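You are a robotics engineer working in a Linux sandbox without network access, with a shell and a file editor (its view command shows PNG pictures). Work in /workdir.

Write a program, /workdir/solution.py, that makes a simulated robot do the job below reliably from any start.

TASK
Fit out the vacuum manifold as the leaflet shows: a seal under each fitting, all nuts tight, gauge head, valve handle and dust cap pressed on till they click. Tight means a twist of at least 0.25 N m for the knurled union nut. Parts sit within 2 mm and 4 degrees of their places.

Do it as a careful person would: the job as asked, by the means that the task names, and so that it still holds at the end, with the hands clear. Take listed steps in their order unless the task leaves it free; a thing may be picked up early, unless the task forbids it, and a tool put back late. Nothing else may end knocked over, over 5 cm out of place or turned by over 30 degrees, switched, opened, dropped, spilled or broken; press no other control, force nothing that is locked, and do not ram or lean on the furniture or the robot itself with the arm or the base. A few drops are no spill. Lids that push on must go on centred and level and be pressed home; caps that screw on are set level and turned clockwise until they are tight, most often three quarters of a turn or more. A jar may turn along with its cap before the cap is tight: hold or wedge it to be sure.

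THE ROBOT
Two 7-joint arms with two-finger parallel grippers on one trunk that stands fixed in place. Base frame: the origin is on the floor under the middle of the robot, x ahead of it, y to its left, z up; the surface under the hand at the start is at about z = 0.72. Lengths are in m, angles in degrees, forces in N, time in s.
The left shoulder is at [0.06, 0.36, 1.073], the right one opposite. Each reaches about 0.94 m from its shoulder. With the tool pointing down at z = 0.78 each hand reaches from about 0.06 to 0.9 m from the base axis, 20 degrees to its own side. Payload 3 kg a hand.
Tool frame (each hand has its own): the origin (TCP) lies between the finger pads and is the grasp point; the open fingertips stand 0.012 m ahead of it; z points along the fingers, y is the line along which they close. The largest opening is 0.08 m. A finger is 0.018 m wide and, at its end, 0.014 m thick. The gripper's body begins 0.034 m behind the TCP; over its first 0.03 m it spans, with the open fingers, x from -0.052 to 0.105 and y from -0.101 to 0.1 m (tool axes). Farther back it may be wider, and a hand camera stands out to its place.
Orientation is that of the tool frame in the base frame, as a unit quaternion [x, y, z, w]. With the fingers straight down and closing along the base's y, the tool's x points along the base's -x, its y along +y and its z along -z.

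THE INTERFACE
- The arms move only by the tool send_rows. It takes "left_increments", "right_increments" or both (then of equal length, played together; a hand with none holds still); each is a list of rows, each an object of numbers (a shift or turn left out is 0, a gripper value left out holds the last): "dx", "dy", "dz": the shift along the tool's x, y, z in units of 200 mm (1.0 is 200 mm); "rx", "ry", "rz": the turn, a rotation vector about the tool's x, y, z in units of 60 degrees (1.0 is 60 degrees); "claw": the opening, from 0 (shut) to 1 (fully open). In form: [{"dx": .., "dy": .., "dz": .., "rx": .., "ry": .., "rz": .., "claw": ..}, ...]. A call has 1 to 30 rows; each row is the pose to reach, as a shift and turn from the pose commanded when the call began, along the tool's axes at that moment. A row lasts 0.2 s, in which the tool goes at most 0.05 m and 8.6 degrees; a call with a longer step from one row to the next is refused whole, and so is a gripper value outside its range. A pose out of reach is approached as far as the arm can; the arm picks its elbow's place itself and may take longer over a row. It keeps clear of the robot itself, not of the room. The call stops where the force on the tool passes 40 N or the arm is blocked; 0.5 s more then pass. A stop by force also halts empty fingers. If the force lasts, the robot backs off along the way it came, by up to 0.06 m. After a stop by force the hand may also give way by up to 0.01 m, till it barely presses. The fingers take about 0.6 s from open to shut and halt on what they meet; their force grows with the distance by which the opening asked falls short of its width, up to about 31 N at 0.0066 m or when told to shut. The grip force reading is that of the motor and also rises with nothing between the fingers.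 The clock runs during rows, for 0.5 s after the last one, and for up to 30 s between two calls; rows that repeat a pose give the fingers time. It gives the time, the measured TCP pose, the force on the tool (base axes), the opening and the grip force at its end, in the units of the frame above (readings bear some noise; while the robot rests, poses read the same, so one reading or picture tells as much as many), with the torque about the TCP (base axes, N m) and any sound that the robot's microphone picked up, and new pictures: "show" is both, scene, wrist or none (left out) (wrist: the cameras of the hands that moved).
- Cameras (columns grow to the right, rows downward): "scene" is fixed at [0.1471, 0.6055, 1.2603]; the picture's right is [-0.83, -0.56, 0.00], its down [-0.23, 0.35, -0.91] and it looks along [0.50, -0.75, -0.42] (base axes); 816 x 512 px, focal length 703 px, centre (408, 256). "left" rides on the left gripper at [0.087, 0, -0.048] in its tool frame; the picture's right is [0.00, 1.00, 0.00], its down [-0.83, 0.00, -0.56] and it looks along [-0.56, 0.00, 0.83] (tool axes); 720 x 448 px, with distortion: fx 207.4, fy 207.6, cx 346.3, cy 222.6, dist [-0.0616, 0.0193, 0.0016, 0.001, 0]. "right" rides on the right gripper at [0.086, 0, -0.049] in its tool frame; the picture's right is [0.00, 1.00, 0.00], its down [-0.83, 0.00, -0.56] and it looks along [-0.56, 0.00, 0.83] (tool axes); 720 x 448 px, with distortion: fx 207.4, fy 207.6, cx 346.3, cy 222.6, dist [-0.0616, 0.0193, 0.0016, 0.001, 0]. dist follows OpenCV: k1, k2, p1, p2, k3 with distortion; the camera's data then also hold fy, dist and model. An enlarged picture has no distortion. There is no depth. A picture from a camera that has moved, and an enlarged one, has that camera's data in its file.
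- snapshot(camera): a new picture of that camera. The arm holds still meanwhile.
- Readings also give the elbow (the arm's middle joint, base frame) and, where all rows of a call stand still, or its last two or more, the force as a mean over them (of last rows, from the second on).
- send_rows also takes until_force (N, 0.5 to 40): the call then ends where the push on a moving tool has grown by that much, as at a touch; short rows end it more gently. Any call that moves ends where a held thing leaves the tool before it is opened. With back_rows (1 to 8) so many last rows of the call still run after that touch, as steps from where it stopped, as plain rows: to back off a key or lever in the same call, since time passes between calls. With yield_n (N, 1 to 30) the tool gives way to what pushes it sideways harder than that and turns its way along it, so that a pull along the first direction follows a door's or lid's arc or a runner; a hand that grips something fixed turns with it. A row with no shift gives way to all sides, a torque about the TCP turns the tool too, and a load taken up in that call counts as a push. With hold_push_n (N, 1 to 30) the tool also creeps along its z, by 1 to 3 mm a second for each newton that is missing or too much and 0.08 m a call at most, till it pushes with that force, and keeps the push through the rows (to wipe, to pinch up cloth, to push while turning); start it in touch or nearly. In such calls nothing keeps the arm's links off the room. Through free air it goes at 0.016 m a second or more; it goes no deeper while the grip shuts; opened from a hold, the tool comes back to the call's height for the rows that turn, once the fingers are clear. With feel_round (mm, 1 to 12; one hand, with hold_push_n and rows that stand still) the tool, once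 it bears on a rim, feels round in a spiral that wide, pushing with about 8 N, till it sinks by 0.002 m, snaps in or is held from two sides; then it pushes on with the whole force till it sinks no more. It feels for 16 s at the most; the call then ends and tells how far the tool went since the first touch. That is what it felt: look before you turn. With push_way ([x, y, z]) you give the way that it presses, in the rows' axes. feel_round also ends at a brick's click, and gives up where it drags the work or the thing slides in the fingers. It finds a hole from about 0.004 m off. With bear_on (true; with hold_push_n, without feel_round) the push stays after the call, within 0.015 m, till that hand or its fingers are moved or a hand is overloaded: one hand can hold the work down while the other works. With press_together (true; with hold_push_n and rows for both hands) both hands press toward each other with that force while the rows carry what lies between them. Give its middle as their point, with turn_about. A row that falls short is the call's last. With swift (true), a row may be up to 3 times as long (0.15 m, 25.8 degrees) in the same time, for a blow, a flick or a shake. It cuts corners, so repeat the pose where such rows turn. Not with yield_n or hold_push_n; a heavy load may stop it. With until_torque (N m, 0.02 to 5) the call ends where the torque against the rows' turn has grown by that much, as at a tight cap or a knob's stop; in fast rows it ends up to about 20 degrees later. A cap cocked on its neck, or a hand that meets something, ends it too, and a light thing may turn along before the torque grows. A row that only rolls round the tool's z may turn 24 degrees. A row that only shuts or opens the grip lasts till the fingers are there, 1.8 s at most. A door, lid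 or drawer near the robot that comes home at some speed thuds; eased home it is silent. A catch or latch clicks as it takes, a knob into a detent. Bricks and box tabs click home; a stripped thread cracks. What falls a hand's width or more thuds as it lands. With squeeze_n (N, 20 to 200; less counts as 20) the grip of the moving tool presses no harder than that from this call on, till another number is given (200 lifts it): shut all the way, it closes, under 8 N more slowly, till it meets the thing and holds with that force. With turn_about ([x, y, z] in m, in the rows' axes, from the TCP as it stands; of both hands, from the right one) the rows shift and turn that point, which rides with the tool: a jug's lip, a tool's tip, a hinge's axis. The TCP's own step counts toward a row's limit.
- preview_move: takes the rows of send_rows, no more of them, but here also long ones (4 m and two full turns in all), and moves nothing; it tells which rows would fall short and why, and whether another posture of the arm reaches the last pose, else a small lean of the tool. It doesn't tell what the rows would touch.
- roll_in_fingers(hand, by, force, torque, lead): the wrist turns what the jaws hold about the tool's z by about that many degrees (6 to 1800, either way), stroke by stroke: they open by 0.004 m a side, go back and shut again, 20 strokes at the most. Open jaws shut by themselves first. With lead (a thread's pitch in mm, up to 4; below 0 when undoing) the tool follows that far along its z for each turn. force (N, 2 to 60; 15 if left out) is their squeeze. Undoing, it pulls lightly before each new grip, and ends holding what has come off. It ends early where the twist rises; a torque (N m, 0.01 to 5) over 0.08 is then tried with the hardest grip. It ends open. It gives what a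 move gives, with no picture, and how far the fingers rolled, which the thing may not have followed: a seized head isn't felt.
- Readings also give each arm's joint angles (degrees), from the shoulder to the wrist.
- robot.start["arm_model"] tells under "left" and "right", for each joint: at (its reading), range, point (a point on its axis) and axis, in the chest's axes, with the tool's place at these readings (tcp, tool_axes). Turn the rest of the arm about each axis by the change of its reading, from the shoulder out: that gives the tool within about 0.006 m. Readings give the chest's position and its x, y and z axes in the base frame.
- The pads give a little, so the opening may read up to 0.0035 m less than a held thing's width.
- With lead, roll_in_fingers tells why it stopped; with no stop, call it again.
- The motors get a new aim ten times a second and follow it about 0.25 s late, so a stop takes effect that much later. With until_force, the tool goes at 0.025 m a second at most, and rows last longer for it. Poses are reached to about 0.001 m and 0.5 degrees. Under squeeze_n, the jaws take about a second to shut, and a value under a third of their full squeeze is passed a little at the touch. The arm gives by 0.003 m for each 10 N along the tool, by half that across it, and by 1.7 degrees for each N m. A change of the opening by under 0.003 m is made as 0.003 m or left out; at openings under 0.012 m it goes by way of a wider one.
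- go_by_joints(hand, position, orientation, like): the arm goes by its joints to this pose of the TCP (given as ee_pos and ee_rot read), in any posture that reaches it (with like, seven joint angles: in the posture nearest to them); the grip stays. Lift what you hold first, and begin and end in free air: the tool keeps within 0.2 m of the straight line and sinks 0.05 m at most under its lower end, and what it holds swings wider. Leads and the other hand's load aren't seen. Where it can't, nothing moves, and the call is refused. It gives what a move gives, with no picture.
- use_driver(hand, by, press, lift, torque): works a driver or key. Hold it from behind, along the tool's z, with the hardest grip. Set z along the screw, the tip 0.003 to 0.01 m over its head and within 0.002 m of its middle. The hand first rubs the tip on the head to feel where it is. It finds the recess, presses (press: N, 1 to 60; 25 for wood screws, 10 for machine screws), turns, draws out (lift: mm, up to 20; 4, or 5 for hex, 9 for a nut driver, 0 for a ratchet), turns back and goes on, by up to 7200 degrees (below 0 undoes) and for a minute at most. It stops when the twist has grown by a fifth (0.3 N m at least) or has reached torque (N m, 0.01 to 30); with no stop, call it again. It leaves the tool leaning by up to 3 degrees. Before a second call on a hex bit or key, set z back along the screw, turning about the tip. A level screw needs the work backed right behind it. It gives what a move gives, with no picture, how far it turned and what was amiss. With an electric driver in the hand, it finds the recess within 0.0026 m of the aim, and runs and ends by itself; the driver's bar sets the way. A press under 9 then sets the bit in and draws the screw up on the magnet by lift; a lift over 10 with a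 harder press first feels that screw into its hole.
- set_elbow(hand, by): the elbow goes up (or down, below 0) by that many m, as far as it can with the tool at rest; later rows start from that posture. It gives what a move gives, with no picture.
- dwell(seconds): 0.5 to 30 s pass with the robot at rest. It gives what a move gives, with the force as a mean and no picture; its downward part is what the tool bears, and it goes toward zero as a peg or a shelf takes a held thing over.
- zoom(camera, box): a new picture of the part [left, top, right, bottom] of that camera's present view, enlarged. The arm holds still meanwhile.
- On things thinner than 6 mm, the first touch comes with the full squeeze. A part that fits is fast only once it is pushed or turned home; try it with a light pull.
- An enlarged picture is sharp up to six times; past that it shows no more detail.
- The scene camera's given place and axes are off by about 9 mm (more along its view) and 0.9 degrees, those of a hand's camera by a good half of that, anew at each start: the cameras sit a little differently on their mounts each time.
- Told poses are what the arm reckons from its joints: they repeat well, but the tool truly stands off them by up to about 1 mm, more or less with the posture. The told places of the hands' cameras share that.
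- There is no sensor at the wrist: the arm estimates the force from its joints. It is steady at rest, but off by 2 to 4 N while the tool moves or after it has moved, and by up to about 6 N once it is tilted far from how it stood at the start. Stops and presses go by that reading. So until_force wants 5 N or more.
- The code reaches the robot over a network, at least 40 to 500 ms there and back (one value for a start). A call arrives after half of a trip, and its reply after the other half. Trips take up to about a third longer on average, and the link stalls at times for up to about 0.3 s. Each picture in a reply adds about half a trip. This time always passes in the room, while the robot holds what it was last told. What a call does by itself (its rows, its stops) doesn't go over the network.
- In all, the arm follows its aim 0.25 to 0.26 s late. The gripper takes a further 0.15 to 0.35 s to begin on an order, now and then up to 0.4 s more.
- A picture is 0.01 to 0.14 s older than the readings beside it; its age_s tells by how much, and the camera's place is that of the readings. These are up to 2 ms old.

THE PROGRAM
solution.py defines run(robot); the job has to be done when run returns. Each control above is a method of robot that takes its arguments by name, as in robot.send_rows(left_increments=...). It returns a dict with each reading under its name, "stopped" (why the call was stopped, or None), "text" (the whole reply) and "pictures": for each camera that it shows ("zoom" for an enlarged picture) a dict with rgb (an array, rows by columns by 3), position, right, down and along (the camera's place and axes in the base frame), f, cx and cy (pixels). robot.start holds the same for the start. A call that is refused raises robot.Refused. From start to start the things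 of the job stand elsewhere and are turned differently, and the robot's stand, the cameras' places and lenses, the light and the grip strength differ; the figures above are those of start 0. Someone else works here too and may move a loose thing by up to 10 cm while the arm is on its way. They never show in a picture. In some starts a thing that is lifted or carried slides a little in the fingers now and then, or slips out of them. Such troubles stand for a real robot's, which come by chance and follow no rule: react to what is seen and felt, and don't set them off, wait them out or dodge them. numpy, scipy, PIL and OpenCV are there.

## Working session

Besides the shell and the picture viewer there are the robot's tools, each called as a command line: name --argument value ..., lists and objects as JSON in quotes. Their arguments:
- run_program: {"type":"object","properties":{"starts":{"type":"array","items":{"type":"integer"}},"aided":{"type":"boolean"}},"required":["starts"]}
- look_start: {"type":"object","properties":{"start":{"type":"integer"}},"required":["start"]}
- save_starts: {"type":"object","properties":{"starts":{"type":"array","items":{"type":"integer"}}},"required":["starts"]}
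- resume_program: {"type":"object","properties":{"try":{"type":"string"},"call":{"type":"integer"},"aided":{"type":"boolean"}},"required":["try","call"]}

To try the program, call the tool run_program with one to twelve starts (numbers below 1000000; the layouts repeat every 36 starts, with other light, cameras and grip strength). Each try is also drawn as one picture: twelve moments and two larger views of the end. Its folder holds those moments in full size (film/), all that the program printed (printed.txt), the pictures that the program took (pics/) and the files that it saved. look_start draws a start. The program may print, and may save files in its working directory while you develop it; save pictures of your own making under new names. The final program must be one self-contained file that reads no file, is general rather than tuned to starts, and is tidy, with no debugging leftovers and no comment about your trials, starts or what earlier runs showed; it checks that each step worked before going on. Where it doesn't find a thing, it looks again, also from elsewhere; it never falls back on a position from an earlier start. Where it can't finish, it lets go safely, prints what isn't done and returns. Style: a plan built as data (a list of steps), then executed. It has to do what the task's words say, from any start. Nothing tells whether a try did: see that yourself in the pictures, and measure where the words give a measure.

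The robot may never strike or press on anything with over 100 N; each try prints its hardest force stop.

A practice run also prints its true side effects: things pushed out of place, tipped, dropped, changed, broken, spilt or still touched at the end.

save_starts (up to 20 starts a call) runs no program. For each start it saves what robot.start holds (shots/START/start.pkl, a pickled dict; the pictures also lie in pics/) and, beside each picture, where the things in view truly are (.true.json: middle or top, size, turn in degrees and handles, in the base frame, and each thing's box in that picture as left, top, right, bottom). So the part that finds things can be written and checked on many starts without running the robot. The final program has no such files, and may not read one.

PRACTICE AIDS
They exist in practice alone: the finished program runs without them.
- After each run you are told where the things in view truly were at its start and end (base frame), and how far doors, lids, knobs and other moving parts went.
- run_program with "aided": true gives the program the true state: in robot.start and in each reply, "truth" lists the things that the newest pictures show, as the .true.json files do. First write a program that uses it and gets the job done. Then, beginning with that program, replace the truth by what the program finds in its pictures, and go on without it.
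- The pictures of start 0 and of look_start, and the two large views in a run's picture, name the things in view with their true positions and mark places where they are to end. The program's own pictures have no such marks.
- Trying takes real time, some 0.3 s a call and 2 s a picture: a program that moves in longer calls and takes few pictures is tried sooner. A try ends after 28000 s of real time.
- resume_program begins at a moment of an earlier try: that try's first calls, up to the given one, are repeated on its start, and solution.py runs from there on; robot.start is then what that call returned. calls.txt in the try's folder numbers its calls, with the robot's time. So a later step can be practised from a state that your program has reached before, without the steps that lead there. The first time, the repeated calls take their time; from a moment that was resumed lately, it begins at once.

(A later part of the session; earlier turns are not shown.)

```bash
cd /workdir && cat src/f_choice.py src/b_shape.py
```

```text
# ---------------------------------------------------------------- choosing poses

YAWS = np.arange(-240.0, 241, 10)
LEANS = (0, 5, 10, -10, 20, -20, 28, -28, 36, -36, -44)
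PAD_SPOTS = [np.array([x, 0, z]) * MM for z in (3, 6, 9) for x in (0, 3, -3, 6, -6)]
DETOUR_COST = 1.5


@dataclass
class Choice:
    cost: float
    arm: Arm
    pose: Pose
    opening: float
    held: Fit = None
    rest: Fit = None    # how the part comes to rest, if it is put down on the table
    short: float = 0.0  # how far over its seat the part is let go


def cheapest(choices):
    return min(filter(None, choices), key=lambda choice: choice.cost, default=None)


def upright_lean(held):
    """The lean of the tool at which a held part stands upright."""
    return float(np.degrees(np.arctan2(-held.axis[0], -held.axis[2])))


class Room:
    """The room for a hand at some things of its own: it may come close to those, and keeps a margin from the others."""

    GRADES = ((1.5 * MM, 3 * MM, 1.5), (4 * MM, 5 * MM, 0.4), (9 * MM, 5 * MM, 0.0))  # margin, play of each finger, cost

    def __init__(self, others, own=(), whim=0.0):
        close = cv2.morphologyEx(Relief(fits=own).widened(MM).heights, cv2.MORPH_CLOSE, np.ones((9, 9), np.uint8))
        wide = [(others.widened(margin).heights, margin) for margin, _, _ in self.GRADES]
        self.reliefs = [Relief(np.maximum(close, heights + (heights > TABLE + MM) * margin / 2)) for heights, margin in wide]
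        self.whim, self.dice = whim, np.random.default_rng(round(1000 * whim))

    def strain(self, arm, pose):
        """What a pose costs for being awkward."""
        slack, twist = arm.slack(pose), arm.twist(pose)
        if slack < 2 * MM or twist > 150:
            return np.inf
        return (abs(pose.lean) / 25 + abs(pose.yaw) / 600 + 0.4 * (twist / 150) ** 4 + 0.6 * max(0.0, 1 - slack / 0.02)
                + self.whim * self.dice.random())

    def grade(self, arm, pose, width):
        """What a pose costs for being cramped, and the opening that there is room for."""
        found = np.inf, None
        for relief, (_, play, cost) in zip(self.reliefs, self.GRADES):
            if relief.gap(arm.points(pose, width + 2 * play)) < 1.5 * MM:
                break
            found = cost, width + 2 * play
        return found

    def pose_for(self, arm, held, centre, lean, width, yaws=YAWS, track=()):
        """The best pose with this lean that has a held part's centre at a point, and that can go on along a track of shifts."""
        poses = [Pose(centre - Pose(centre, yaw, lean).axes @ held.centre, yaw, lean) for yaw in yaws]
        found = None
        for strain, pose in sorted(((self.strain(arm, pose), pose) for pose in poses), key=lambda pair: pair[0]):
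            if strain >= (found.cost if found else np.inf):
                break
            cost, opening = self.grade(arm, pose, width)
            for shift in track:
                if cost < np.inf:
                    cost = max(cost, self.grade(arm, pose.shifted(shift), width)[0], self.strain(arm, pose.shifted(shift)) - strain)
            if cost < np.inf:
                found = cheapest([found, Choice(strain + cost, arm, pose, opening, held)])
        return found

    def seating(self, arm, kind, held, seat, spare=2 * MM, **options):
        """The best pose that has a held part on its seat, or from which it slides there, but for a last bit to spare."""
        lean = upright_lean(held)
        for short in sorted({0, kind.slides * MM}):
            found = abs(lean) < 37 and self.pose_for(arm, held, seat.centre + (short + spare) * UP, lean, kind.width * MM, **options)
            if found:
                return replace(found, cost=found.cost + 0.6 * bool(short), pose=found.pose.raised(-spare), short=short)
        return None

    def setting_down(self, arm, kind, held, spot, may_lie):
        """The best pose that stands a held part on a spot of the table or, if the wrist cannot, lays it there."""
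        choices = []
        for tilt in (0, kind.lying, -kind.lying) if may_lie else (0,):
            wanted = (upright_lean(held) + tilt + 180) % 360 - 180
            for lean in np.unique(np.clip(wanted, (-44, -52, -60), (30, 35, 40))):
                axis = Pose(spot, 0, lean).axes @ held.axis
                centre = spot + (kind.shape.lift(axis) + kind.shape.middle * axis[2] + 2 * MM) * UP
                found = abs(lean - wanted) < 20 and self.pose_for(arm, held, centre, lean, kind.width * MM)
                if found:
                    axis = unit(Pose(spot, found.pose.yaw, wanted).axes @ held.axis) if tilt else UP
                    rest = Fit(kind.shape, spot + kind.shape.lift(axis) * UP - kind.shape.middle * axis * [1, 1, 0], axis)
                    cost = found.cost + DETOUR_COST * (1 + 5 * bool(tilt)) + abs(lean - wanted) / 10
                    choices.append(replace(found, cost=cost, pose=found.pose.raised(-2 * MM), rest=rest))
        return cheapest(choices)


def grips(part):
    """The ways to hold a part, the plainest first: a cost, the part in the tool's frame, the lean and the yaws that give it."""
    axis, groups = np.sign(part.fit.axis[2]) * UP, [YAWS]
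    if abs(part.fit.axis[2]) < 0.985:
        axis = part.fit.axis
        heading = np.degrees(np.arctan2(axis[1], axis[0]))
        groups = [heading + np.array([-360, 0, 360]), heading + np.array([-180, 180])]
    found = []
    for yaws, lean, (rank, hold), spot in itertools.product(groups, LEANS, enumerate(part.kind.holds), PAD_SPOTS):
        along = axis @ Pose(spot, yaws[0], lean).axes
        cost = 0.1 * rank + 12 * (spot[0] / 0.03) ** 2 + 25 * (spot[2] - 3 * MM)
        found.append((cost, Fit(part.kind.shape, spot - hold * MM * along, along), lean, yaws))
    return sorted(found, key=lambda grip: grip[0] + abs(grip[2]) / 25)


def carries(arms, part, room, endings):
    """Ways to take a part and get rid of it again, the best first. Each ending gives a choice for an arm and a grip, or None."""
    found = []
    for cost, held, lean, yaws in grips(part):
        if len(found) > 4 and cost + abs(lean) / 25 > found[0][0]:
            break
        for arm in arms:
            take = room.pose_for(arm, held, part.fit.centre, lean, part.kind.width * MM, yaws)
            give = take and cheapest(ending(arm, held) for ending in endings)
            if give:
                found.append((cost + take.cost + give.cost, take, give))
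                found.sort(key=lambda way: way[0])
    return found


def sweeps(arms, room, nut, top):
    """The runs of poses in which a hand can turn a nut clockwise with its palm over the fitting's top, the best first."""
    found = []
    for arm, lean in itertools.product(arms, LEANS[:8]):
        slant = np.radians(abs(lean))
        tips = max(nut.base[2] + 14 * MM, top + (6 * np.tan(slant) - 46 / np.cos(slant)) * MM)
        middle = np.array([*nut.base[:2], tips])
        poses = [Pose(middle - 12 * MM * Pose(middle, yaw, lean).axes[:, 2], yaw, lean) for yaw in np.arange(240.0, -241, -6)]
        free = [arm.slack(pose) > 4 * MM and arm.twist(pose) < 135 and room.grade(arm, pose, NUT.width * MM)[0] < 1 for pose in poses]
        for usable, group in itertools.groupby(zip(free, poses), key=lambda pair: pair[0]):
            run = [pose for _, pose in group]
            if usable and len(run) > 6:
                found.append((abs(lean) / 10 + 40 / len(run) + room.whim * room.dice.random(), arm, run))
    return [(arm, run) for _, arm, run in sorted(found, key=lambda way: way[0])]


def tracks(arms, relief, seal):
    """Free straight tracks along the table that end where a hand can well take the seal, the shortest first."""
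    room, floor, found = Room(relief), relief.widened(19 * MM), []
    plain = [(held, lean) for cost, held, lean, _ in grips(seal) if held.centre[2] > 8 * MM and abs(lean) <= 20]
    for way in bearing(np.arange(0, 360, 7.5)):
        track = np.arange(1, 41)[:, None] * 0.01 * way
        heights = floor.at(seal.fit.base + track)
        free = (heights < TABLE + 7 * MM) & (heights <= np.minimum.accumulate(np.append(floor.at(seal.fit.base), heights))[1:])
        for count in range(3, int(np.cumprod(free).sum()) + 1, 3):
            end = seal.fit.centre + track[count - 1]
            takes = (room.pose_for(arm, held, end, lean, SEAL.width * MM, YAWS[::2]) for held, lean in plain for arm in arms)
            if heights[count - 1] < TABLE + MM and any(take and take.cost < 1.5 for take in takes):
                found.append(track[:count])
                break
    return sorted(found, key=len)

# ---------------------------------------------------------------- the parts' shapes

RIM, LOBED = "rim", "lobed"
LOBES, LOBE_RISE = 8, 1.1 * MM
GREY = (0.08, 0.045)


class Shape:
    """A turned body. Each section is a closed line of (radius, height) in mm; a third entry marks a crisp or a lobed rim."""

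    CELL = 0.1 * MM

    def __init__(self, *sections):
        self.sections = sections
        lines = [np.array([p[:2] for p in section], float) * MM for section in sections]
        self.corners = np.vstack(lines)
        self.rims = [(p[0] * MM, p[1] * MM, p[2] == LOBED) for section in sections for p in section if len(p) > 2]
        self.radius, self.height = self.corners.max(axis=0)
        self.lowest = self.corners[:, 1].min()
        self.middle = (self.height + self.lowest) / 2
        self.phase = 0.0
        solid = np.zeros((np.array([self.height - self.lowest, self.radius]) / self.CELL).astype(int) + 3, np.uint8)
        for line in lines:
            cv2.fillPoly(solid, [np.round((line - [0, self.lowest]) / self.CELL + [0, 1]).astype(np.int32)], 1)
        self.solid = cv2.erode(solid, np.ones((3, 3), np.uint8)).astype(bool)
        sides = [(a, b) for line in lines for a, b in zip(line, np.roll(line, -1, axis=0))]
        self.walls = [(a, b) for a, b in sides if b[1] - a[1] > 2.5 * MM and min(a[0], b[0]) > 0]
        rings = np.vstack([np.linspace(a, b, int(np.linalg.norm(b - a) / MM) + 2)[1:] for a, b in sides])
        self.skin = np.vstack([r * bearing(np.linspace(0, 360, int(2 * np.pi * r / MM) + 2)) + h * UP for r, h in rings])

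    def under(self, other, height):
        """This shape with another one set on it at that height."""
        return Shape(*self.sections, *([(p[0], p[1] + height / MM, *p[2:]) for p in section] for section in other.sections))

    def variants(self, count):
        """The shape at several turns of its lobes, if it has any."""
        if not any(lobed for _, _, lobed in self.rims):
            return [self]
        shapes = [copy.copy(self) for _ in range(count)]
        for k, shape in enumerate(shapes):
            shape.phase = 2 * np.pi * k / count
        return shapes

    def surface(self, base, axis):
        return base + self.skin @ np.array([*across(axis), axis])

    def lift(self, axis):
        """How high the base is when the shape rests on a level surface with this axis."""
        return float(np.max(self.corners[:, 0] * np.hypot(axis[0], axis[1]) - self.corners[:, 1] * axis[2]))

    def meets(self, other):
        """How high over the other shape's base this one's is when, 2 mm off centre, it comes down on it."""
        under = np.where(self.solid.any(axis=0), self.solid.argmax(axis=0), 1e6)
        over = maximum_filter1d(np.where(other.solid.any(axis=0), len(other.solid) - other.solid[::-1].argmax(axis=0), -1e6), 41)
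        return max(top - bottom for top, bottom in zip(over, under)) * self.CELL + other.lowest - self.lowest

    def hides(self, base, axis, points, eye):
        """Which of the points this body hides from the eye."""
        ray = unit(eye - points)
        start = points - base
        reach = np.hypot(self.radius, self.height - self.middle)
        nearest = np.sum((self.middle * axis - start) * ray, axis=1)
        first = np.maximum(nearest - reach, 0.35 * MM)
        steps = first[:, None] + np.maximum(nearest + reach - first, 0)[:, None] * np.linspace(0, 1, 48) ** 1.5
        h = (start @ axis)[:, None] + steps * (ray @ axis)[:, None]
        squared = np.sum(start ** 2, axis=1)[:, None] + 2 * steps * np.sum(start * ray, axis=1)[:, None] + steps ** 2
        r = np.sqrt(np.maximum(squared - h * h, 0))
        row = np.clip((h - self.lowest) / self.CELL + 1.5, 0, self.solid.shape[0] - 1).astype(int)
        col = np.minimum(r / self.CELL + 0.5, self.solid.shape[1] - 1).astype(int)
        return self.solid[row, col].any(axis=1)

    def outline(self, base, axis, eye, step):
        """Points about a step apart, with their tangents, along the rims and flanks that the eye sees."""
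        u, v = across(axis)
        points, tangents = [], []
        for r, h, lobed in self.rims:
            a = np.linspace(0, 2 * np.pi, max(12, int(2 * np.pi * r / step)), endpoint=False)[:, None]
            out, wave = np.cos(a) * u + np.sin(a) * v, LOBES * a + self.phase
            points.append(base + h * axis + (r + lobed * LOBE_RISE * (1 + np.cos(wave))) * out)
            tangents.append(unit(r * (np.cos(a) * v - np.sin(a) * u) - lobed * LOBE_RISE * LOBES * np.sin(wave) * out))
        rise = (eye - base) @ axis
        off = np.linalg.norm(eye - base - rise * axis) + 1e-9
        u = (eye - base - rise * axis) / off
        v = np.cross(axis, u)
        for (r0, h0), (r1, h1) in self.walls:
            cos = (r0 + (r1 - r0) / (h1 - h0) * (rise - h0)) / off
            if abs(cos) < 0.9:
                count = max(2, int((h1 - h0) / step))
                t = (np.arange(count)[:, None] + 0.5) / count
                for side in (-1, 1):
                    out = cos * u + side * np.sqrt(1 - cos * cos) * v
                    run = (r1 - r0) * out + (h1 - h0) * axis
                    points.append(base + r0 * out + h0 * axis + t * run)
                    tangents.append(np.tile(unit(run), (count, 1)))
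        points, tangents = np.vstack(points), np.vstack(tangents)
        seen = ~self.hides(base, axis, points, eye)
        return points[seen], tangents[seen]


@dataclass(eq=False)
class Kind:
    name: str
    shape: Shape
    seat: float          # mm from the port's top up to its base, once it is set on
    tint: tuple = GREY   # log(red / green) and log(blue / green), against the table's
    width: float = 19    # mm across, where the pads hold it
    holds: tuple = ()    # mm over its base at which it may be held, the best first
    lying: float = 90    # degrees that its axis leans when it lies on its side; 0 if it always falls flat
    slides: float = 0    # mm over its seat from which it slides down by itself
    sinks: float = 0     # mm that it goes down when it is made fast
    sure: float = 0.3    # the score at which a close fit is believed

    def likeness(self, tint):
        """How well a tint, paler or deeper, matches this kind's."""
        own, seen = np.subtract(self.tint, GREY), np.subtract(tint, GREY)
        depth = np.clip(seen @ own / (own @ own + 1e-9), 0.35, 1.8)
        return float(np.exp(-np.sum((seen - depth * own) ** 2) / (0.12 + 0.15 * depth * np.linalg.norm(own)) ** 2))

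    def resting_axes(self):
        """Upright, upside down if its ends are alike in width, and on its side in many directions."""
        lean = np.radians(self.lying)
        sideways = np.sin(lean) * bearing(np.arange(0, 360, 15.0)) + np.cos(lean) * UP
        return [UP, *[-UP] * (self.lying == 90), *sideways] if lean else [UP]


FLANGE = [(0, 4.5), (10.5, 4.5), (10.5, 0.8, RIM), (11.3, 0, RIM), (15, 0), (15.5, 0.5, RIM), (15.5, 6.4, RIM), (15, 7, RIM)]
PORT = Kind("port", Shape([
    (10.35, -14), (16, -14), (16, -12.5), (17, -11.75, RIM), (17, -1.4, RIM), (16.1, -0.5, RIM), (15.55, 0, RIM), (11.3, 0, RIM),
    (10.35, -1.1, RIM)]), seat=0)
SEAL = Kind("seal", Shape([
    (7.95, 0.5), (8.4, 0), (9.25, 0, RIM), (10.05, 1, RIM), (10.05, 4), (13.35, 4, RIM), (15.05, 6, RIM), (13.35, 8, RIM),
    (10.05, 8, RIM), (10.05, 11, RIM), (9.25, 12, RIM), (8.4, 12), (7.95, 11.5, RIM)]), seat=-4, width=30, holds=(6,), lying=0)
SENSOR = Kind("sensor tube", Shape(FLANGE + [
    (9.5, 7, RIM), (9.5, 39, RIM), (8.5, 40, RIM), (6, 40.5, RIM), (6, 53, RIM), (5, 54, RIM), (0, 54)]),
    seat=4, holds=(27, 21, 33, 36), lying=100.4)
VALVE = Kind("vent valve", Shape(FLANGE + [
    (9.5, 7, RIM), (9.5, 31, RIM), (8.5, 32, RIM), (4, 32.4, RIM), (4, 47, RIM), (3, 48, RIM), (0, 48)]),
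    seat=4, tint=(0.25, -0.4), holds=(23, 19, 27), lying=103.7)
BARB = Kind("hose barb", Shape(FLANGE + [
    (9.5, 7, RIM), (9.5, 23, RIM), (8.5, 24, RIM), (6.9, 24.3, RIM), (5.9, 30), (6.9, 30.3, RIM), (5.9, 36), (6.9, 36.3, RIM),
    (5.9, 42), (6.9, 42.3, RIM), (5.9, 48), (6.9, 48.3, RIM), (5.8, 54, RIM), (4.25, 54, RIM), (4.25, 44), (0, 44)]),
    seat=4, tint=(0.5, -0.21), holds=(19, 17), lying=101.5)
STUB = Kind("blanking stub", Shape(FLANGE + [
    (8.5, 7, RIM), (8.5, 16), (9.3, 16), (9.3, 33.5), (8.4, 33.5, RIM), (7.85, 34, RIM), (0, 34)]),
    seat=4, tint=(-0.25, 0.45), holds=(24, 20, 29), lying=103)
NUT = Kind("union nut", Shape([
    (18.5, 0, RIM), (21.4, 0), (22, 0.6, RIM), (22, 2), (22.7, 2), (22.7, 20.5), (22, 20.5), (22, 21.75, RIM), (20.95, 22.8, RIM),
    (11.1, 22.8, RIM), (10.15, 21.85, RIM), (10.15, 19.6, RIM), (18.5, 19)]),
    seat=-2.7, width=45.5, holds=(12, 16, 19), slides=5, sinks=5.3)
HEAD = Kind("gauge head", Shape([
    (0, 13), (6.3, 13), (6.3, 0, RIM), (18.6, 0), (19, 0.35, RIM), (19, 13.1, RIM), (18.6, 14), (19, 14.75, RIM), (19, 38.6, RIM),
    (18, 39.8, RIM), (17.55, 40.5), (17.55, 42.15, RIM), (16.05, 43.7, RIM), (3.05, 44, RIM), (2.45, 44.8, RIM), (0, 44.8)]),
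    seat=49.3, tint=(-0.19, -0.16), width=38, holds=(26, 20, 34), sinks=5.5)
HANDLE = Kind("valve handle", Shape([
    (0, 11), (4.2, 11), (4.2, 0, RIM), (9, 0, RIM), (9, 3), (15.5, 3, LOBED), (15.5, 5), (15.5, 7), (15.5, 9), (15.5, 11), (15.5, 13),
    (15.5, 13.5, LOBED), (15.4, 14, RIM), (8.5, 14, RIM), (8, 15, RIM), (0, 15)]),
    seat=42.5, width=35, holds=(8.5, 11), sinks=2, sure=0.2)
CAP = Kind("dust cap", Shape([
    (0, 16), (7, 16), (7, 0, RIM), (9.7, 0), (10.3, 0.65, RIM), (10.3, 16, RIM), (10, 17), (10.3, 18), (10.3, 18.75, RIM),
    (9.05, 20, RIM), (0, 20)]), seat=42.8, tint=(0.72, 0.02), width=20.6, holds=(11, 15), sinks=1)
STOCK = 4 * [SEAL, NUT] + [SENSOR, VALVE, BARB, STUB, HEAD, HANDLE, CAP]
```

```bash
cd /workdir && cat src/g_job.py
```

```text
# ---------------------------------------------------------------- the job

TILES = [np.array([x, y, TABLE]) for y, xs in ((-0.5, (0.45, 0.65, 0.87)), (-0.19, (0.87, 0.65, 0.45)), (0.12, (0.45, 0.65, 0.87)))
         for x in xs]
TALLEST = 55 * MM  # of the loose parts
TIGHT = 0.33       # N m; what the task asks, and a margin
RUN_DOWN = 800     # degrees that a nut turns at least before it can be tight
NUDGES = 1.2 * MM * np.array([0 * UP, 0 * UP, LEFT, -LEFT, AHEAD, -AHEAD])  # of the aim, while a part does not go on
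LABELS = ("GAUGE", "VENT", "PUMP", "SPARE")


class Job:
    def __init__(self, robot):
        self.arms = self.right, self.left = Arm(robot, "right"), Arm(robot, "left")
        self.bench = self.table = None
        self.suspect = None  # where a part was last lost
        self.whim = 0.0      # grows with each failure of a step, so that it is tried another way

    # Getting about

    def overhead(self):
        """What to keep above on the way: all that is known, and any loose part that may have been put elsewhere."""
        known = self.bench.relief().widened(HEADROOM).heights if self.bench else np.full(Relief.SIZE, TABLE + 0.2)
        return Relief(np.maximum(known, TABLE + TALLEST + 0.05 * self.whim))

    def park(self, arm):
        if np.linalg.norm(arm.pose.point - arm.home.point) > 0.02:
            arm.travel(arm.home, self.overhead())

    def approach(self, arm, pose, opening=None):
        self.park(self.left if arm is self.right else self.right)
        arm.travel(pose, self.overhead(), opening)

    def bring(self, arm, pose, opening=None):
        self.approach(arm, pose, opening)
        if np.linalg.norm(arm.point - pose.point) > 15 * MM:
            raise Trouble(f"the {arm.side} arm falls short")

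    def bring_over(self, arm, point, height, turn):
        """Bring a hand's camera to where it sees a point well."""
        yaw = turn + (arm.heading(point) if turn % 180 else 0)
        pose = arm.within_reach(Pose(point + height * UP - 0.025 * bearing(yaw), yaw), 0.02)
        self.approach(arm, pose.raised(max(0.0, HEADROOM - self.overhead().gap(arm.points(pose, FULL_OPENING)))), FULL_OPENING)

    def overlook(self, spots, turn=0, height=0.33):
        """Pictures of the table round the spots, from high up."""
        views = []
        for spot in spots:
            arm = self.left if spot[1] > 0.05 else self.right
            self.bring_over(arm, spot, height, -turn * arm.sign)
            views.append(arm.look(spot, height + 0.07))
        return views

    # Finding things

    def survey(self):
        """Find the manifold, learn how the cameras sit, and find the parts."""
        views = self.overlook([tile + self.whim * np.array([-0.1, 0.1, 0]) for tile in TILES])
        for arm in self.arms:
            arm.camera.table = np.median([view.logs(1.0)[::4, ::4] for view in views if view.camera is arm.camera], axis=(0, 1, 2))
        ports = find_ports([view for view in views if view.camera is self.right.camera])
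        if ports is None:
            raise Trouble("the manifold is not to be seen")
        self.bench = Bench(ports, views)
        for arm, pair in ((self.left, ports[:2]), (self.right, ports[1:3])):
            close = []
            for height, turn in ((0.17, 1), (0.09, -70), (0.09, 1), (0.09, 70)):
                self.bring_over(arm, pair.mean(axis=0), height, turn)
                close.append(arm.look(pair.mean(axis=0), 0.13))
            ports = calibrate(close, ports)
        for view in views:
            view.remount(view.camera.mount)
        self.bench = Bench(ports, views)
        for again in (False, False, True):
            more = self.overlook(TILES, 180) if again and self.bench.missing() else []
            identify(self.bench, views + more, upright=True)
        self.bench.note_strangers(views)
        self.table = Delaunay([point[:2] for point in (*TILES, *(part.fit.base for part in self.bench.loose()))])

    def search(self):
        """Look for what is missing: round the place where it was lost, then all over, each from two sides."""
        near = [] if self.suspect is None else [self.suspect]
        for port, stack in enumerate(self.bench.stacks):
            if near and not stack[-1].fast and apart(stack[0].fit.base, self.suspect) < 0.06:
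                self.bring_over(self.right, stack[-1].fit.base, stack[-1].fit.shape.height + 0.05, 0)
                self.confirm(self.right, port)
        views = []
        for spots, turn in ((near, 0), (near, 180), (TILES, 0), (TILES, 180)):
            if spots and self.bench.missing():
                fresh = self.overlook(spots, turn)
                self.recheck(fresh)
                identify(self.bench, fresh, plainly=True)
                views += fresh
        identify(self.bench, views, upright=True, plainly=True, among_strangers=True)
        identify(self.bench, views)
        if self.bench.missing():
            self.bench.mistaken.clear()
        self.suspect = None

    def recheck(self, views):
        """Forget the places of loose parts that the pictures no longer show there. Gives those places."""
        left = []
        for part in self.bench.loose():
            showing = [view for view in views if view.shows(part.fit.centre, 30)]
            screens = showing and [self.bench.relief([part], strange=0).screen]
            fits = [locate(view, part.fit, level(4 * MM), screens=screens) for view in showing]
            if fits and max(fit.share for fit in fits) > 0.6 and best(fits).score < 0.75 * part.kind.sure:
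                left.append(part.fit.base)
                part.fit = None
        return left

    def glance(self, part):
        """Look from above at a part and those round it, and find any that have been moved. Tells whether the part is there."""
        views = self.overlook([np.array([*part.fit.base[:2], TABLE])], height=0.24)
        left = self.recheck(views)
        if left:
            identify(self.bench, views, plainly=True)
            self.suspect = np.array([*left[0][:2], TABLE])
            self.search()
        return bool(part.fit)

    def inspect(self, arm, part):
        """Look closely at a loose part."""
        shape, old = part.kind.shape, part.fit
        view = arm.look(old.centre, max(2 * shape.radius, shape.height) + 30 * MM)
        screens = [self.bench.relief([part], strange=0).screen]
        turns = [] if abs(old.axis[2]) > 0.985 else [10 * UP]
        fit = locate(view, old, level(10 * MM), turns, screens)
        if part.kind.lying == 90:
            fit = unless(fit, locate(view, old.turned(-old.axis), level(10 * MM), turns, screens))
        fit = unless(fit, locate(view, fit, [*level(2 * MM), 3 * MM * UP], 5 * np.array(across(fit.axis)), screens))
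        if fit.score < part.kind.sure + 0.2 * (part.kind.likeness(view.tint(fit, screens)) < 0.2):
            self.bench.mistaken.append(old)
            part.fit = None
            raise Lost(f"the {part.kind.name} is not where it was", old.centre)
        part.fit = fit

    def measure_load(self, arm):
        """See how the held part sits in the fingers."""
        shape, (x, y, z) = arm.held.shape, arm.axes.T
        guess = arm.held.carried(arm.point, arm.axes)
        view = arm.look(guess.centre, np.hypot(2 * shape.radius, shape.height) + 12 * MM)
        fit = locate(view, guess, [4 * MM * x, 0.7 * MM * y, 4 * MM * z], [2.5 * y])
        for turn in (0, -12, 12, -24, 24):
            if fit.score < 1.3 * arm.load.kind.sure:
                fit = best([fit, locate(view, guess.turned(spin(turn * y) @ guess.axis), [12 * MM * x, MM * y, 12 * MM * z], [4 * y])])
        if fit.score < 0.85 * arm.load.kind.sure:
            raise Trouble(f"the {arm.load.kind.name} is not to be made out in the fingers")
        arm.held = fit.within(arm.point, arm.axes)
        return fit

    def confirm(self, arm, port):
        """See that the topmost part on a port sits where it should. If not, it counts as loose or lost."""
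        stack = self.bench.stacks[port]
        part = stack.pop()
        seat = part.fit
        view = arm.look(seat.centre, np.hypot(2 * seat.shape.radius, seat.shape.height) + 20 * MM)
        screens = [self.bench.pile(port).screen, self.bench.relief([*stack, part], strange=0).screen]
        fit = locate(view, seat, [*level(1.5 * MM), 5 * MM * UP], [2.5 * AHEAD, 2.5 * LEFT], screens)
        if fit.score < part.kind.sure:
            part.fit, part.fast = None, False
            raise Lost(f"the {part.kind.name} is not on port {LABELS[port]}", seat.base)
        if apart(fit.centre, seat.centre) > 4 * MM or abs(fit.centre[2] - seat.centre[2]) > 2.5 * MM or angle_between(fit.axis, UP) > 4:
            part.fit, part.fast = fit, False
            raise Trouble(f"the {part.kind.name} sits askew on port {LABELS[port]}")
        stack.append(part)

    # Carrying things

    def room_at(self, part, strange=STRANGE, more=()):
        own = [part] + [other for stack in self.bench.stacks for other in stack if apart(other.fit.base, part.fit.base) < 0.02]
        return Room(self.bench.relief(own, strange, more), [other.fit for other in own], self.whim)

    def room_on(self, port, coming, leaving=()):
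        stack = self.bench.stacks[port]
        return Room(self.bench.relief([*stack, *leaving]), [part.fit for part in stack] + coming, self.whim)

    def free_spot(self, near, roomy=False, leaving=()):
        """A spot of the table in easy reach of both hands, with room round it; a roomy one has room for a hand that leans low."""
        grid = Relief.grid(5).astype(float)
        taken = self.bench.relief(leaving).heights[::5, ::5] > TABLE + MM
        room = cv2.distanceTransform((~taken).astype(np.uint8), cv2.DIST_L2, 5) * 5 * MM
        strain = sum(np.maximum(np.abs(apart(grid, arm.shoulder) - 0.58) - 0.17, 0) for arm in self.arms)
        cramp = np.maximum(0.14 + 0.1 * roomy - (grid - self.bench.ports[0]) @ self.bench.front, 0)
        worth = np.minimum(room, 0.08 + 0.05 * roomy) - (strain + cramp) / (1 + 3 * roomy) - (self.table.find_simplex(grid[..., :2]) < 0)
        worth -= 0.05 * apart(grid, near + self.whim * bearing(1000 * self.whim))
        return grid[np.unravel_index(worth.argmax(), worth.shape)]

    def aside(self, part):
        """An ending that puts a part down on a free spot. It is the dearer the more often that was done."""
        fallen = part.fit.axis[2] < 0.7
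        spot, room = self.free_spot(part.fit.base, fallen, [part]), Room(self.bench.relief([part]), whim=self.whim)

        def ending(arm, held):
            give = room.setting_down(arm, part.kind, held, spot, fallen)
            return give and replace(give, cost=give.cost + 2 * DETOUR_COST * part.detours)
        return ending

    def cost_of_taking(self, part, room):
        ways = carries(self.arms, part, room, [lambda arm, held: Choice(0, arm, None, 0)])
        return ways[0][0] if ways else np.inf

    def plan_carry(self, part, endings):
        """How to take a part and how to be rid of it. None if no hand gets at it."""
        for strange in (STRANGE, 0.02, 0)[:3 if self.whim else 2]:
            for _, take, give in carries(self.arms, part, self.room_at(part, strange), endings)[:12]:
                self.park(self.left if take.arm is self.right else self.right)
                if take.arm.reaches(take.pose.raised(0.1), take.pose, give.pose):
                    return take, give
        return None

    def pick(self, part, take):
        arm, planned = take.arm, part.fit
        top = planned.shape.surface(planned.base, planned.axis)[:, 2].max()
        hover = top + 12 * MM - arm.points(take.pose, take.opening)[:, 2].min()
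        self.bring(arm, take.pose.raised(hover), take.opening)
        self.inspect(arm, part)
        if np.linalg.norm(part.fit.centre - planned.centre) > 4 * MM or angle_between(part.fit.axis, planned.axis) > 10:
            raise Trouble(f"the {part.kind.name} lies otherwise than it seemed")
        pose = take.pose.shifted(part.fit.centre - planned.centre)
        arm.aim(pose.raised(hover), 2 * MM)
        arm.take_stand()
        arm.feel(pose, 10)
        if arm.point[2] > pose.point[2] + 2.5 * MM:
            raise Trouble(f"something is in the way of the {part.kind.name}")
        arm.aim(pose, 0.8 * MM)
        arm.grip()
        arm.held, part.fit = part.fit.within(arm.point, arm.axes), None
        if not -6 < arm.opening / MM - part.kind.width < 4:
            arm.release(take.opening)
            raise Lost(f"the fingers did not close on the {part.kind.name}", pose.point)
        arm.held = Fit(arm.held.shape, arm.held.base - arm.held.centre[1] * LEFT, unit(arm.held.axis * [1, 0, 1]))
        arm.load = part
        arm.follow([pose.raised(8 * MM)])

    def set_down(self, give):
        arm, part = give.arm, give.arm.load
        self.bring(arm, give.pose.raised(25 * MM))
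        arm.feel(give.pose.raised(-6 * MM), 7, 2 * MM)
        arm.release(give.opening)
        part.fit, part.detours = give.rest, part.detours + 1
        arm.follow([arm.pose.raised(20 * MM)])

    def line_up(self, arm, give, room, pile, rise, screen):
        """Look at the held part and at the pile that it goes on, and give the pose that has its base so high over the pile's."""
        kind, hover = arm.load.kind, arm.pose.point[2] - give.pose.point[2]
        for _ in range(3):
            held = self.measure_load(arm)
            view = arm.look(pile.base + max(0.0, pile.shape.height - 22 * MM) * UP, pile.shape.height + 40 * MM)
            seen = locate(view, pile, level(3 * MM), screens=[held.screen, screen])
            if seen.score < 0.18:
                raise Lost(f"what the {kind.name} goes on is not as it was left", pile.base)
            seat = Fit(kind.shape, seen.base + rise * UP, UP)
            before, give = give, (room.seating(arm, kind, arm.held, seat, 4 * MM, yaws=[give.pose.yaw])
                                  or room.seating(arm, kind, arm.held, seat, 4 * MM))
            if not give:
                raise Trouble(f"the {kind.name} has shifted too far in the fingers")
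            if abs(give.pose.lean - before.pose.lean) + abs(give.pose.yaw - before.pose.yaw) < 5:
                break
            self.bring(arm, give.pose.raised(hover))
        return give

    def lower(self, arm, give, room, under, pile, rise):
        """Lower the held part onto a pile of parts, till its base is so high over the pile's."""
        shape, screen = arm.held.shape, self.bench.relief(under, strange=0).screen
        hover = pile.shape.height - rise + 12 * MM
        self.bring(arm, give.pose.raised(hover))
        for nudge in NUDGES:
            give = self.line_up(arm, give, room, pile, rise, screen)
            give.pose = give.pose.shifted(spin(give.pose.yaw * UP) @ nudge)
            engaged = shape.meets(pile.shape) - rise - give.short
            arm.follow([give.pose.raised(hover - 5 * MM)])
            arm.take_stand()
            if not arm.feel(give.pose.raised(engaged + 2.5 * MM), 9):
                arm.aim(give.pose.raised(engaged + 2.5 * MM))
                arm.feel(give.pose.raised(0 if give.short else -4 * MM), 9, 2.5 * MM)
            if arm.point[2] < give.pose.point[2] + min(0.8 * engaged, 5 * MM):
                return give
            arm.follow([give.pose.raised(hover)])
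        raise Trouble(f"the {arm.load.kind.name} does not go on")

    def mount(self, give, port):
        """Set the held part on a port."""
        arm, stack, pile = give.arm, self.bench.stacks[port], self.bench.pile(port)
        part, seat = arm.load, self.bench.seat(arm.load.kind, port)
        if apart(arm.point, seat.base) > 0.15:
            self.bring(arm, give.pose.shifted(0.08 * self.bench.front + (pile.shape.height + 12 * MM) * UP))
        arm.clicked = False
        give = self.lower(arm, give, self.room_on(port, [seat]), stack, pile, part.kind.seat * MM)
        arm.release(give.opening)
        part.fast, part.turned = arm.clicked, 0.0
        part.fit = self.bench.seat(part.kind, port, part.fast)
        stack.append(part)
        arm.follow([give.pose.raised(25 * MM)])
        self.confirm(arm, port)

    def move(self, part, port=None):
        """Carry a part to a port, or to a better place from which to do so. Tells whether a hand got at it."""
        if not part.fit or not self.glance(part):
            return False
        endings = [self.aside(part)]
        if port is not None:
            seat = self.bench.seat(part.kind, port)
            room = self.room_on(port, [seat], [part])
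            endings.append(lambda arm, held: room.seating(arm, part.kind, held, seat))
        take, give = self.plan_carry(part, endings) or (None, None)
        if take:
            self.pick(part, take)
            if give.rest:
                self.set_down(give)
            else:
                self.mount(give, port)
        return bool(take)

    def draw_out(self, seal):
        """Slide a seal that no hand gets at to a better place, with the sensor tube set on it. Tells whether there was a way."""
        tube = next((part for part in self.bench.loose() if part.kind is SENSOR), None)
        if not tube or not (tube.detours or self.move(tube)):
            return False
        relief, rise = self.bench.relief([seal, tube]), (SENSOR.seat - SEAL.seat) * MM
        room, seat = Room(relief, whim=self.whim), Fit(SENSOR.shape, seal.fit.base + rise * UP, UP)
        for track in tracks(self.arms, self.bench.relief([seal]), seal)[:8]:
            way = self.plan_carry(tube, [lambda arm, held: room.seating(arm, SENSOR, held, seat, 0, track=track)])
            if way:
                take, give = way
                arm = take.arm
                self.pick(tube, take)
                self.lower(arm, give, room, [seal], seal.fit, rise)
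                start = replace(arm.pose, point=arm.point + 0.5 * MM * UP)
                arm.follow([start])
                arm.feel(start.shifted(track[-1]), 12)
                seal.fit = Fit(SEAL.shape, seal.fit.base + (arm.point - start.point) * [1, 1, 0], UP)
                arm.follow([arm.pose.raised(20 * MM)])
                self.measure_load(arm)
                self.put_away(arm)
                return True
        return False

    def put_away(self, arm):
        """Put what a hand holds down on a free spot."""
        spot = self.free_spot(arm.point)
        give = Room(self.bench.relief(), whim=self.whim).setting_down(arm, arm.load.kind, arm.held, spot, True)
        self.set_down(give or Choice(0, arm, Pose(spot + 25 * MM * UP), FULL_OPENING))
        if not give:
            self.suspect = spot

    # The steps

    def clear_way(self):
        """Bring forward the parts that would be shut off by what is on the manifold when their turn comes."""
        for part in self.bench.loose():
            if part.fit and (part.fit.base - self.bench.ports[0]) @ self.bench.front < 0.12:
                layers = 1 + max(kinds.index(part.kind) for kinds in PILES if part.kind in kinds)
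                full = [self.bench.seat(kind, port) for port, kinds in enumerate(PILES) for kind in kinds[:layers]]
                now, later = (self.cost_of_taking(part, self.room_at(part, 0.02, more)) for more in ([], full))
                if later > now + DETOUR_COST:
                    self.move(part)

    def set_on(self, kind, port):
        if self.suspect is not None or not any(part.kind is kind for part in self.bench.loose()):
            self.search()
        parts = sorted((part for part in self.bench.loose() if part.kind is kind), key=lambda part: -part.fit.base @ self.bench.along)
        if not parts:
            raise Trouble(f"no {kind.name} is to be seen")
        part = next((part for part in parts if self.move(part, port)), None)
        if part is None and all(part.fit for part in parts):
            self.make_room(max(parts, key=lambda part: part.fit.score))

    def make_room(self, part):
        """Take away a neighbour that keeps the hands from a part; or else draw the part out, if it is a seal."""
        near = [other for other in self.bench.loose() if other is not part and apart(other.fit.base, part.fit.base) < 0.2]
        near.sort(key=lambda other: apart(other.fit.base, part.fit.base) + 0.1 * other.detours)

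        def free_without(count):
            return self.cost_of_taking(part, Room(self.bench.relief([part, *near[:count]], 0.02), [part.fit])) < np.inf

        if near and free_without(len(near)):
            count = next(count for count in range(1, len(near) + 1) if free_without(count))
            if any(map(self.move, near[count - 1::-1])):
                return
        if not (part.kind is SEAL and (self.draw_out(part) or any(map(self.move, near)))):
            self.bench.mistaken.append(part.fit)
            place, part.fit = part.fit.base, None
            raise Lost(f"no hand gets at the {part.kind.name}", place)

    def tighten(self, kind, port):
        """Turn a nut clockwise, stroke by stroke, till it takes the twist that makes it tight."""
        nut, seat = self.bench.fitted(kind, port), self.bench.seat(kind, port, True)
        room = Room(self.bench.relief(self.bench.stacks[port]), whim=self.whim)
        ways = sweeps(self.arms, room, seat, PORT_TOP + self.bench.pile(port).shape.height)
        arm, run = next(((arm, run) for arm, run in ways if arm.reaches(run[0], run[len(run) // 2], run[-1])), (None, None))
        if not arm:
            raise Trouble(f"no hand can turn the nut on port {LABELS[port]}")
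        wrench = Wrench(arm, run, (kind.width + 10) * MM)
        self.bring(arm, run[0].raised(12 * MM), wrench.opening)
        arm.aim(run[0].raised(12 * MM), MM)
        arm.feel(run[0], 12)
        if arm.point[2] > run[0].point[2] + 3 * MM:
            raise Trouble(f"something is in the way of the nut on port {LABELS[port]}")
        limit, proofs = nut.turned + 2 * RUN_DOWN, 0
        while not nut.fast and nut.turned < limit:
            firm, turned = wrench.stroke()
            nut.turned += max(turned, 30)
            proofs = proofs + 1 if (firm or nut.turned > 1.4 * RUN_DOWN) and wrench.strain() > TIGHT else 0
            nut.fast = proofs >= (1 if nut.turned > RUN_DOWN else 3)
        nut.fit = seat
        arm.follow([arm.pose.raised(20 * MM)])
        self.confirm(arm, port)
        if not nut.fast:
            raise Trouble(f"the nut on port {LABELS[port]} does not get tight")

    def press(self, kind, port):
        """Press a top down with the shut fingertips till it clicks."""
        part = self.bench.fitted(kind, port)
        room, choices = self.room_on(port, []), []
        for arm, lean in itertools.product(self.arms, LEANS[:8]):
            axis = UP @ Pose(UP, 0, lean).axes
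            held = Fit(kind.shape, np.array([9 * np.sign(lean), 0, 12]) * MM - (kind.shape.height + 3 * MM) * axis, axis)
            choices.append(room.pose_for(arm, held, part.fit.centre, lean, 0.0))
        push = cheapest(choices)
        if not push:
            raise Trouble(f"no hand can press the {kind.name}")
        arm = push.arm
        self.bring(arm, push.pose.raised(10 * MM), 0.0)
        arm.aim(push.pose, MM)
        arm.clicked = False
        arm.feel(push.pose.raised(-0.036), 37 if self.whim else 33, 1.3 * MM)
        if arm.clicked:
            part.fit, part.fast = self.bench.seat(kind, port, True), True
        arm.follow([push.pose.raised(20 * MM)], 0.05)
        if not part.fast:
            self.confirm(arm, port)
            raise Trouble(f"the {kind.name} did not click")

    def recover(self):
        """Empty the hands."""
        for arm in self.arms:
            arm.come_free()
            if arm.load:
                self.put_away(arm)

    def retire(self):
        for arm in self.arms:
            self.park(arm)


# ---------------------------------------------------------------- the plan

PILES = ((SEAL, SENSOR, NUT, HEAD), (SEAL, VALVE, NUT, HANDLE), (SEAL, BARB, NUT, CAP), (SEAL, STUB, NUT))


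@dataclass(eq=False)
class Step:
    text: str
    action: callable
    kind: Kind = None
    port: int = None
    tried: bool = False

    def done(self, job):
        if self.kind is None:
            return self.tried
        part = job.bench and job.bench.fitted(self.kind, self.port)
        return bool(part) and (part.fast or self.action is Job.set_on)

    def do(self, job):
        self.action(job, *(() if self.kind is None else (self.kind, self.port)))
        self.tried = True


def plan():
    """The leaflet's steps: the seals, the fittings, the nuts, the tops."""
    steps = [Step("find the manifold and the parts", Job.survey), Step("clear the way", Job.clear_way)]
    for layer, finish in enumerate((None, None, ("tighten", Job.tighten), ("press home", Job.press))):
        for port, pile in enumerate(PILES):
            if layer < len(pile):
                what = f"the {pile[layer].name} on port {LABELS[port]}"
                steps.append(Step(f"set {what}", Job.set_on, pile[layer], port))
                if finish:
                    steps.append(Step(f"{finish[0]} {what}", finish[1], pile[layer], port))
    return steps


def run(robot):
    job, steps, tries, failures = Job(robot), plan(), Counter(), Counter()

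    def attempt(text, *actions):
        try:
            for action in actions:
                action(job)
        except (Trouble, robot.Refused) as trouble:
            failures[text] += 1
            job.suspect = getattr(trouble, "near", job.suspect)
            print(f"Trying to {text}: {trouble}.")

    while (step := next((step for step in steps if not step.done(job)), None)) and tries[step] < 12:
        job.whim = 0.2 * max(0, failures[step.text] - 1, tries[step] - 4)
        tries[step] += 1
        attempt(step.text, Job.recover, step.do)
    for _ in range(2):
        attempt("take the hands clear", Job.recover, Job.retire)
    undone = [step.text for step in steps if not step.done(job)]
    print("Not done: " + "; ".join(undone) + "." if undone else "The manifold is fitted out.")
```

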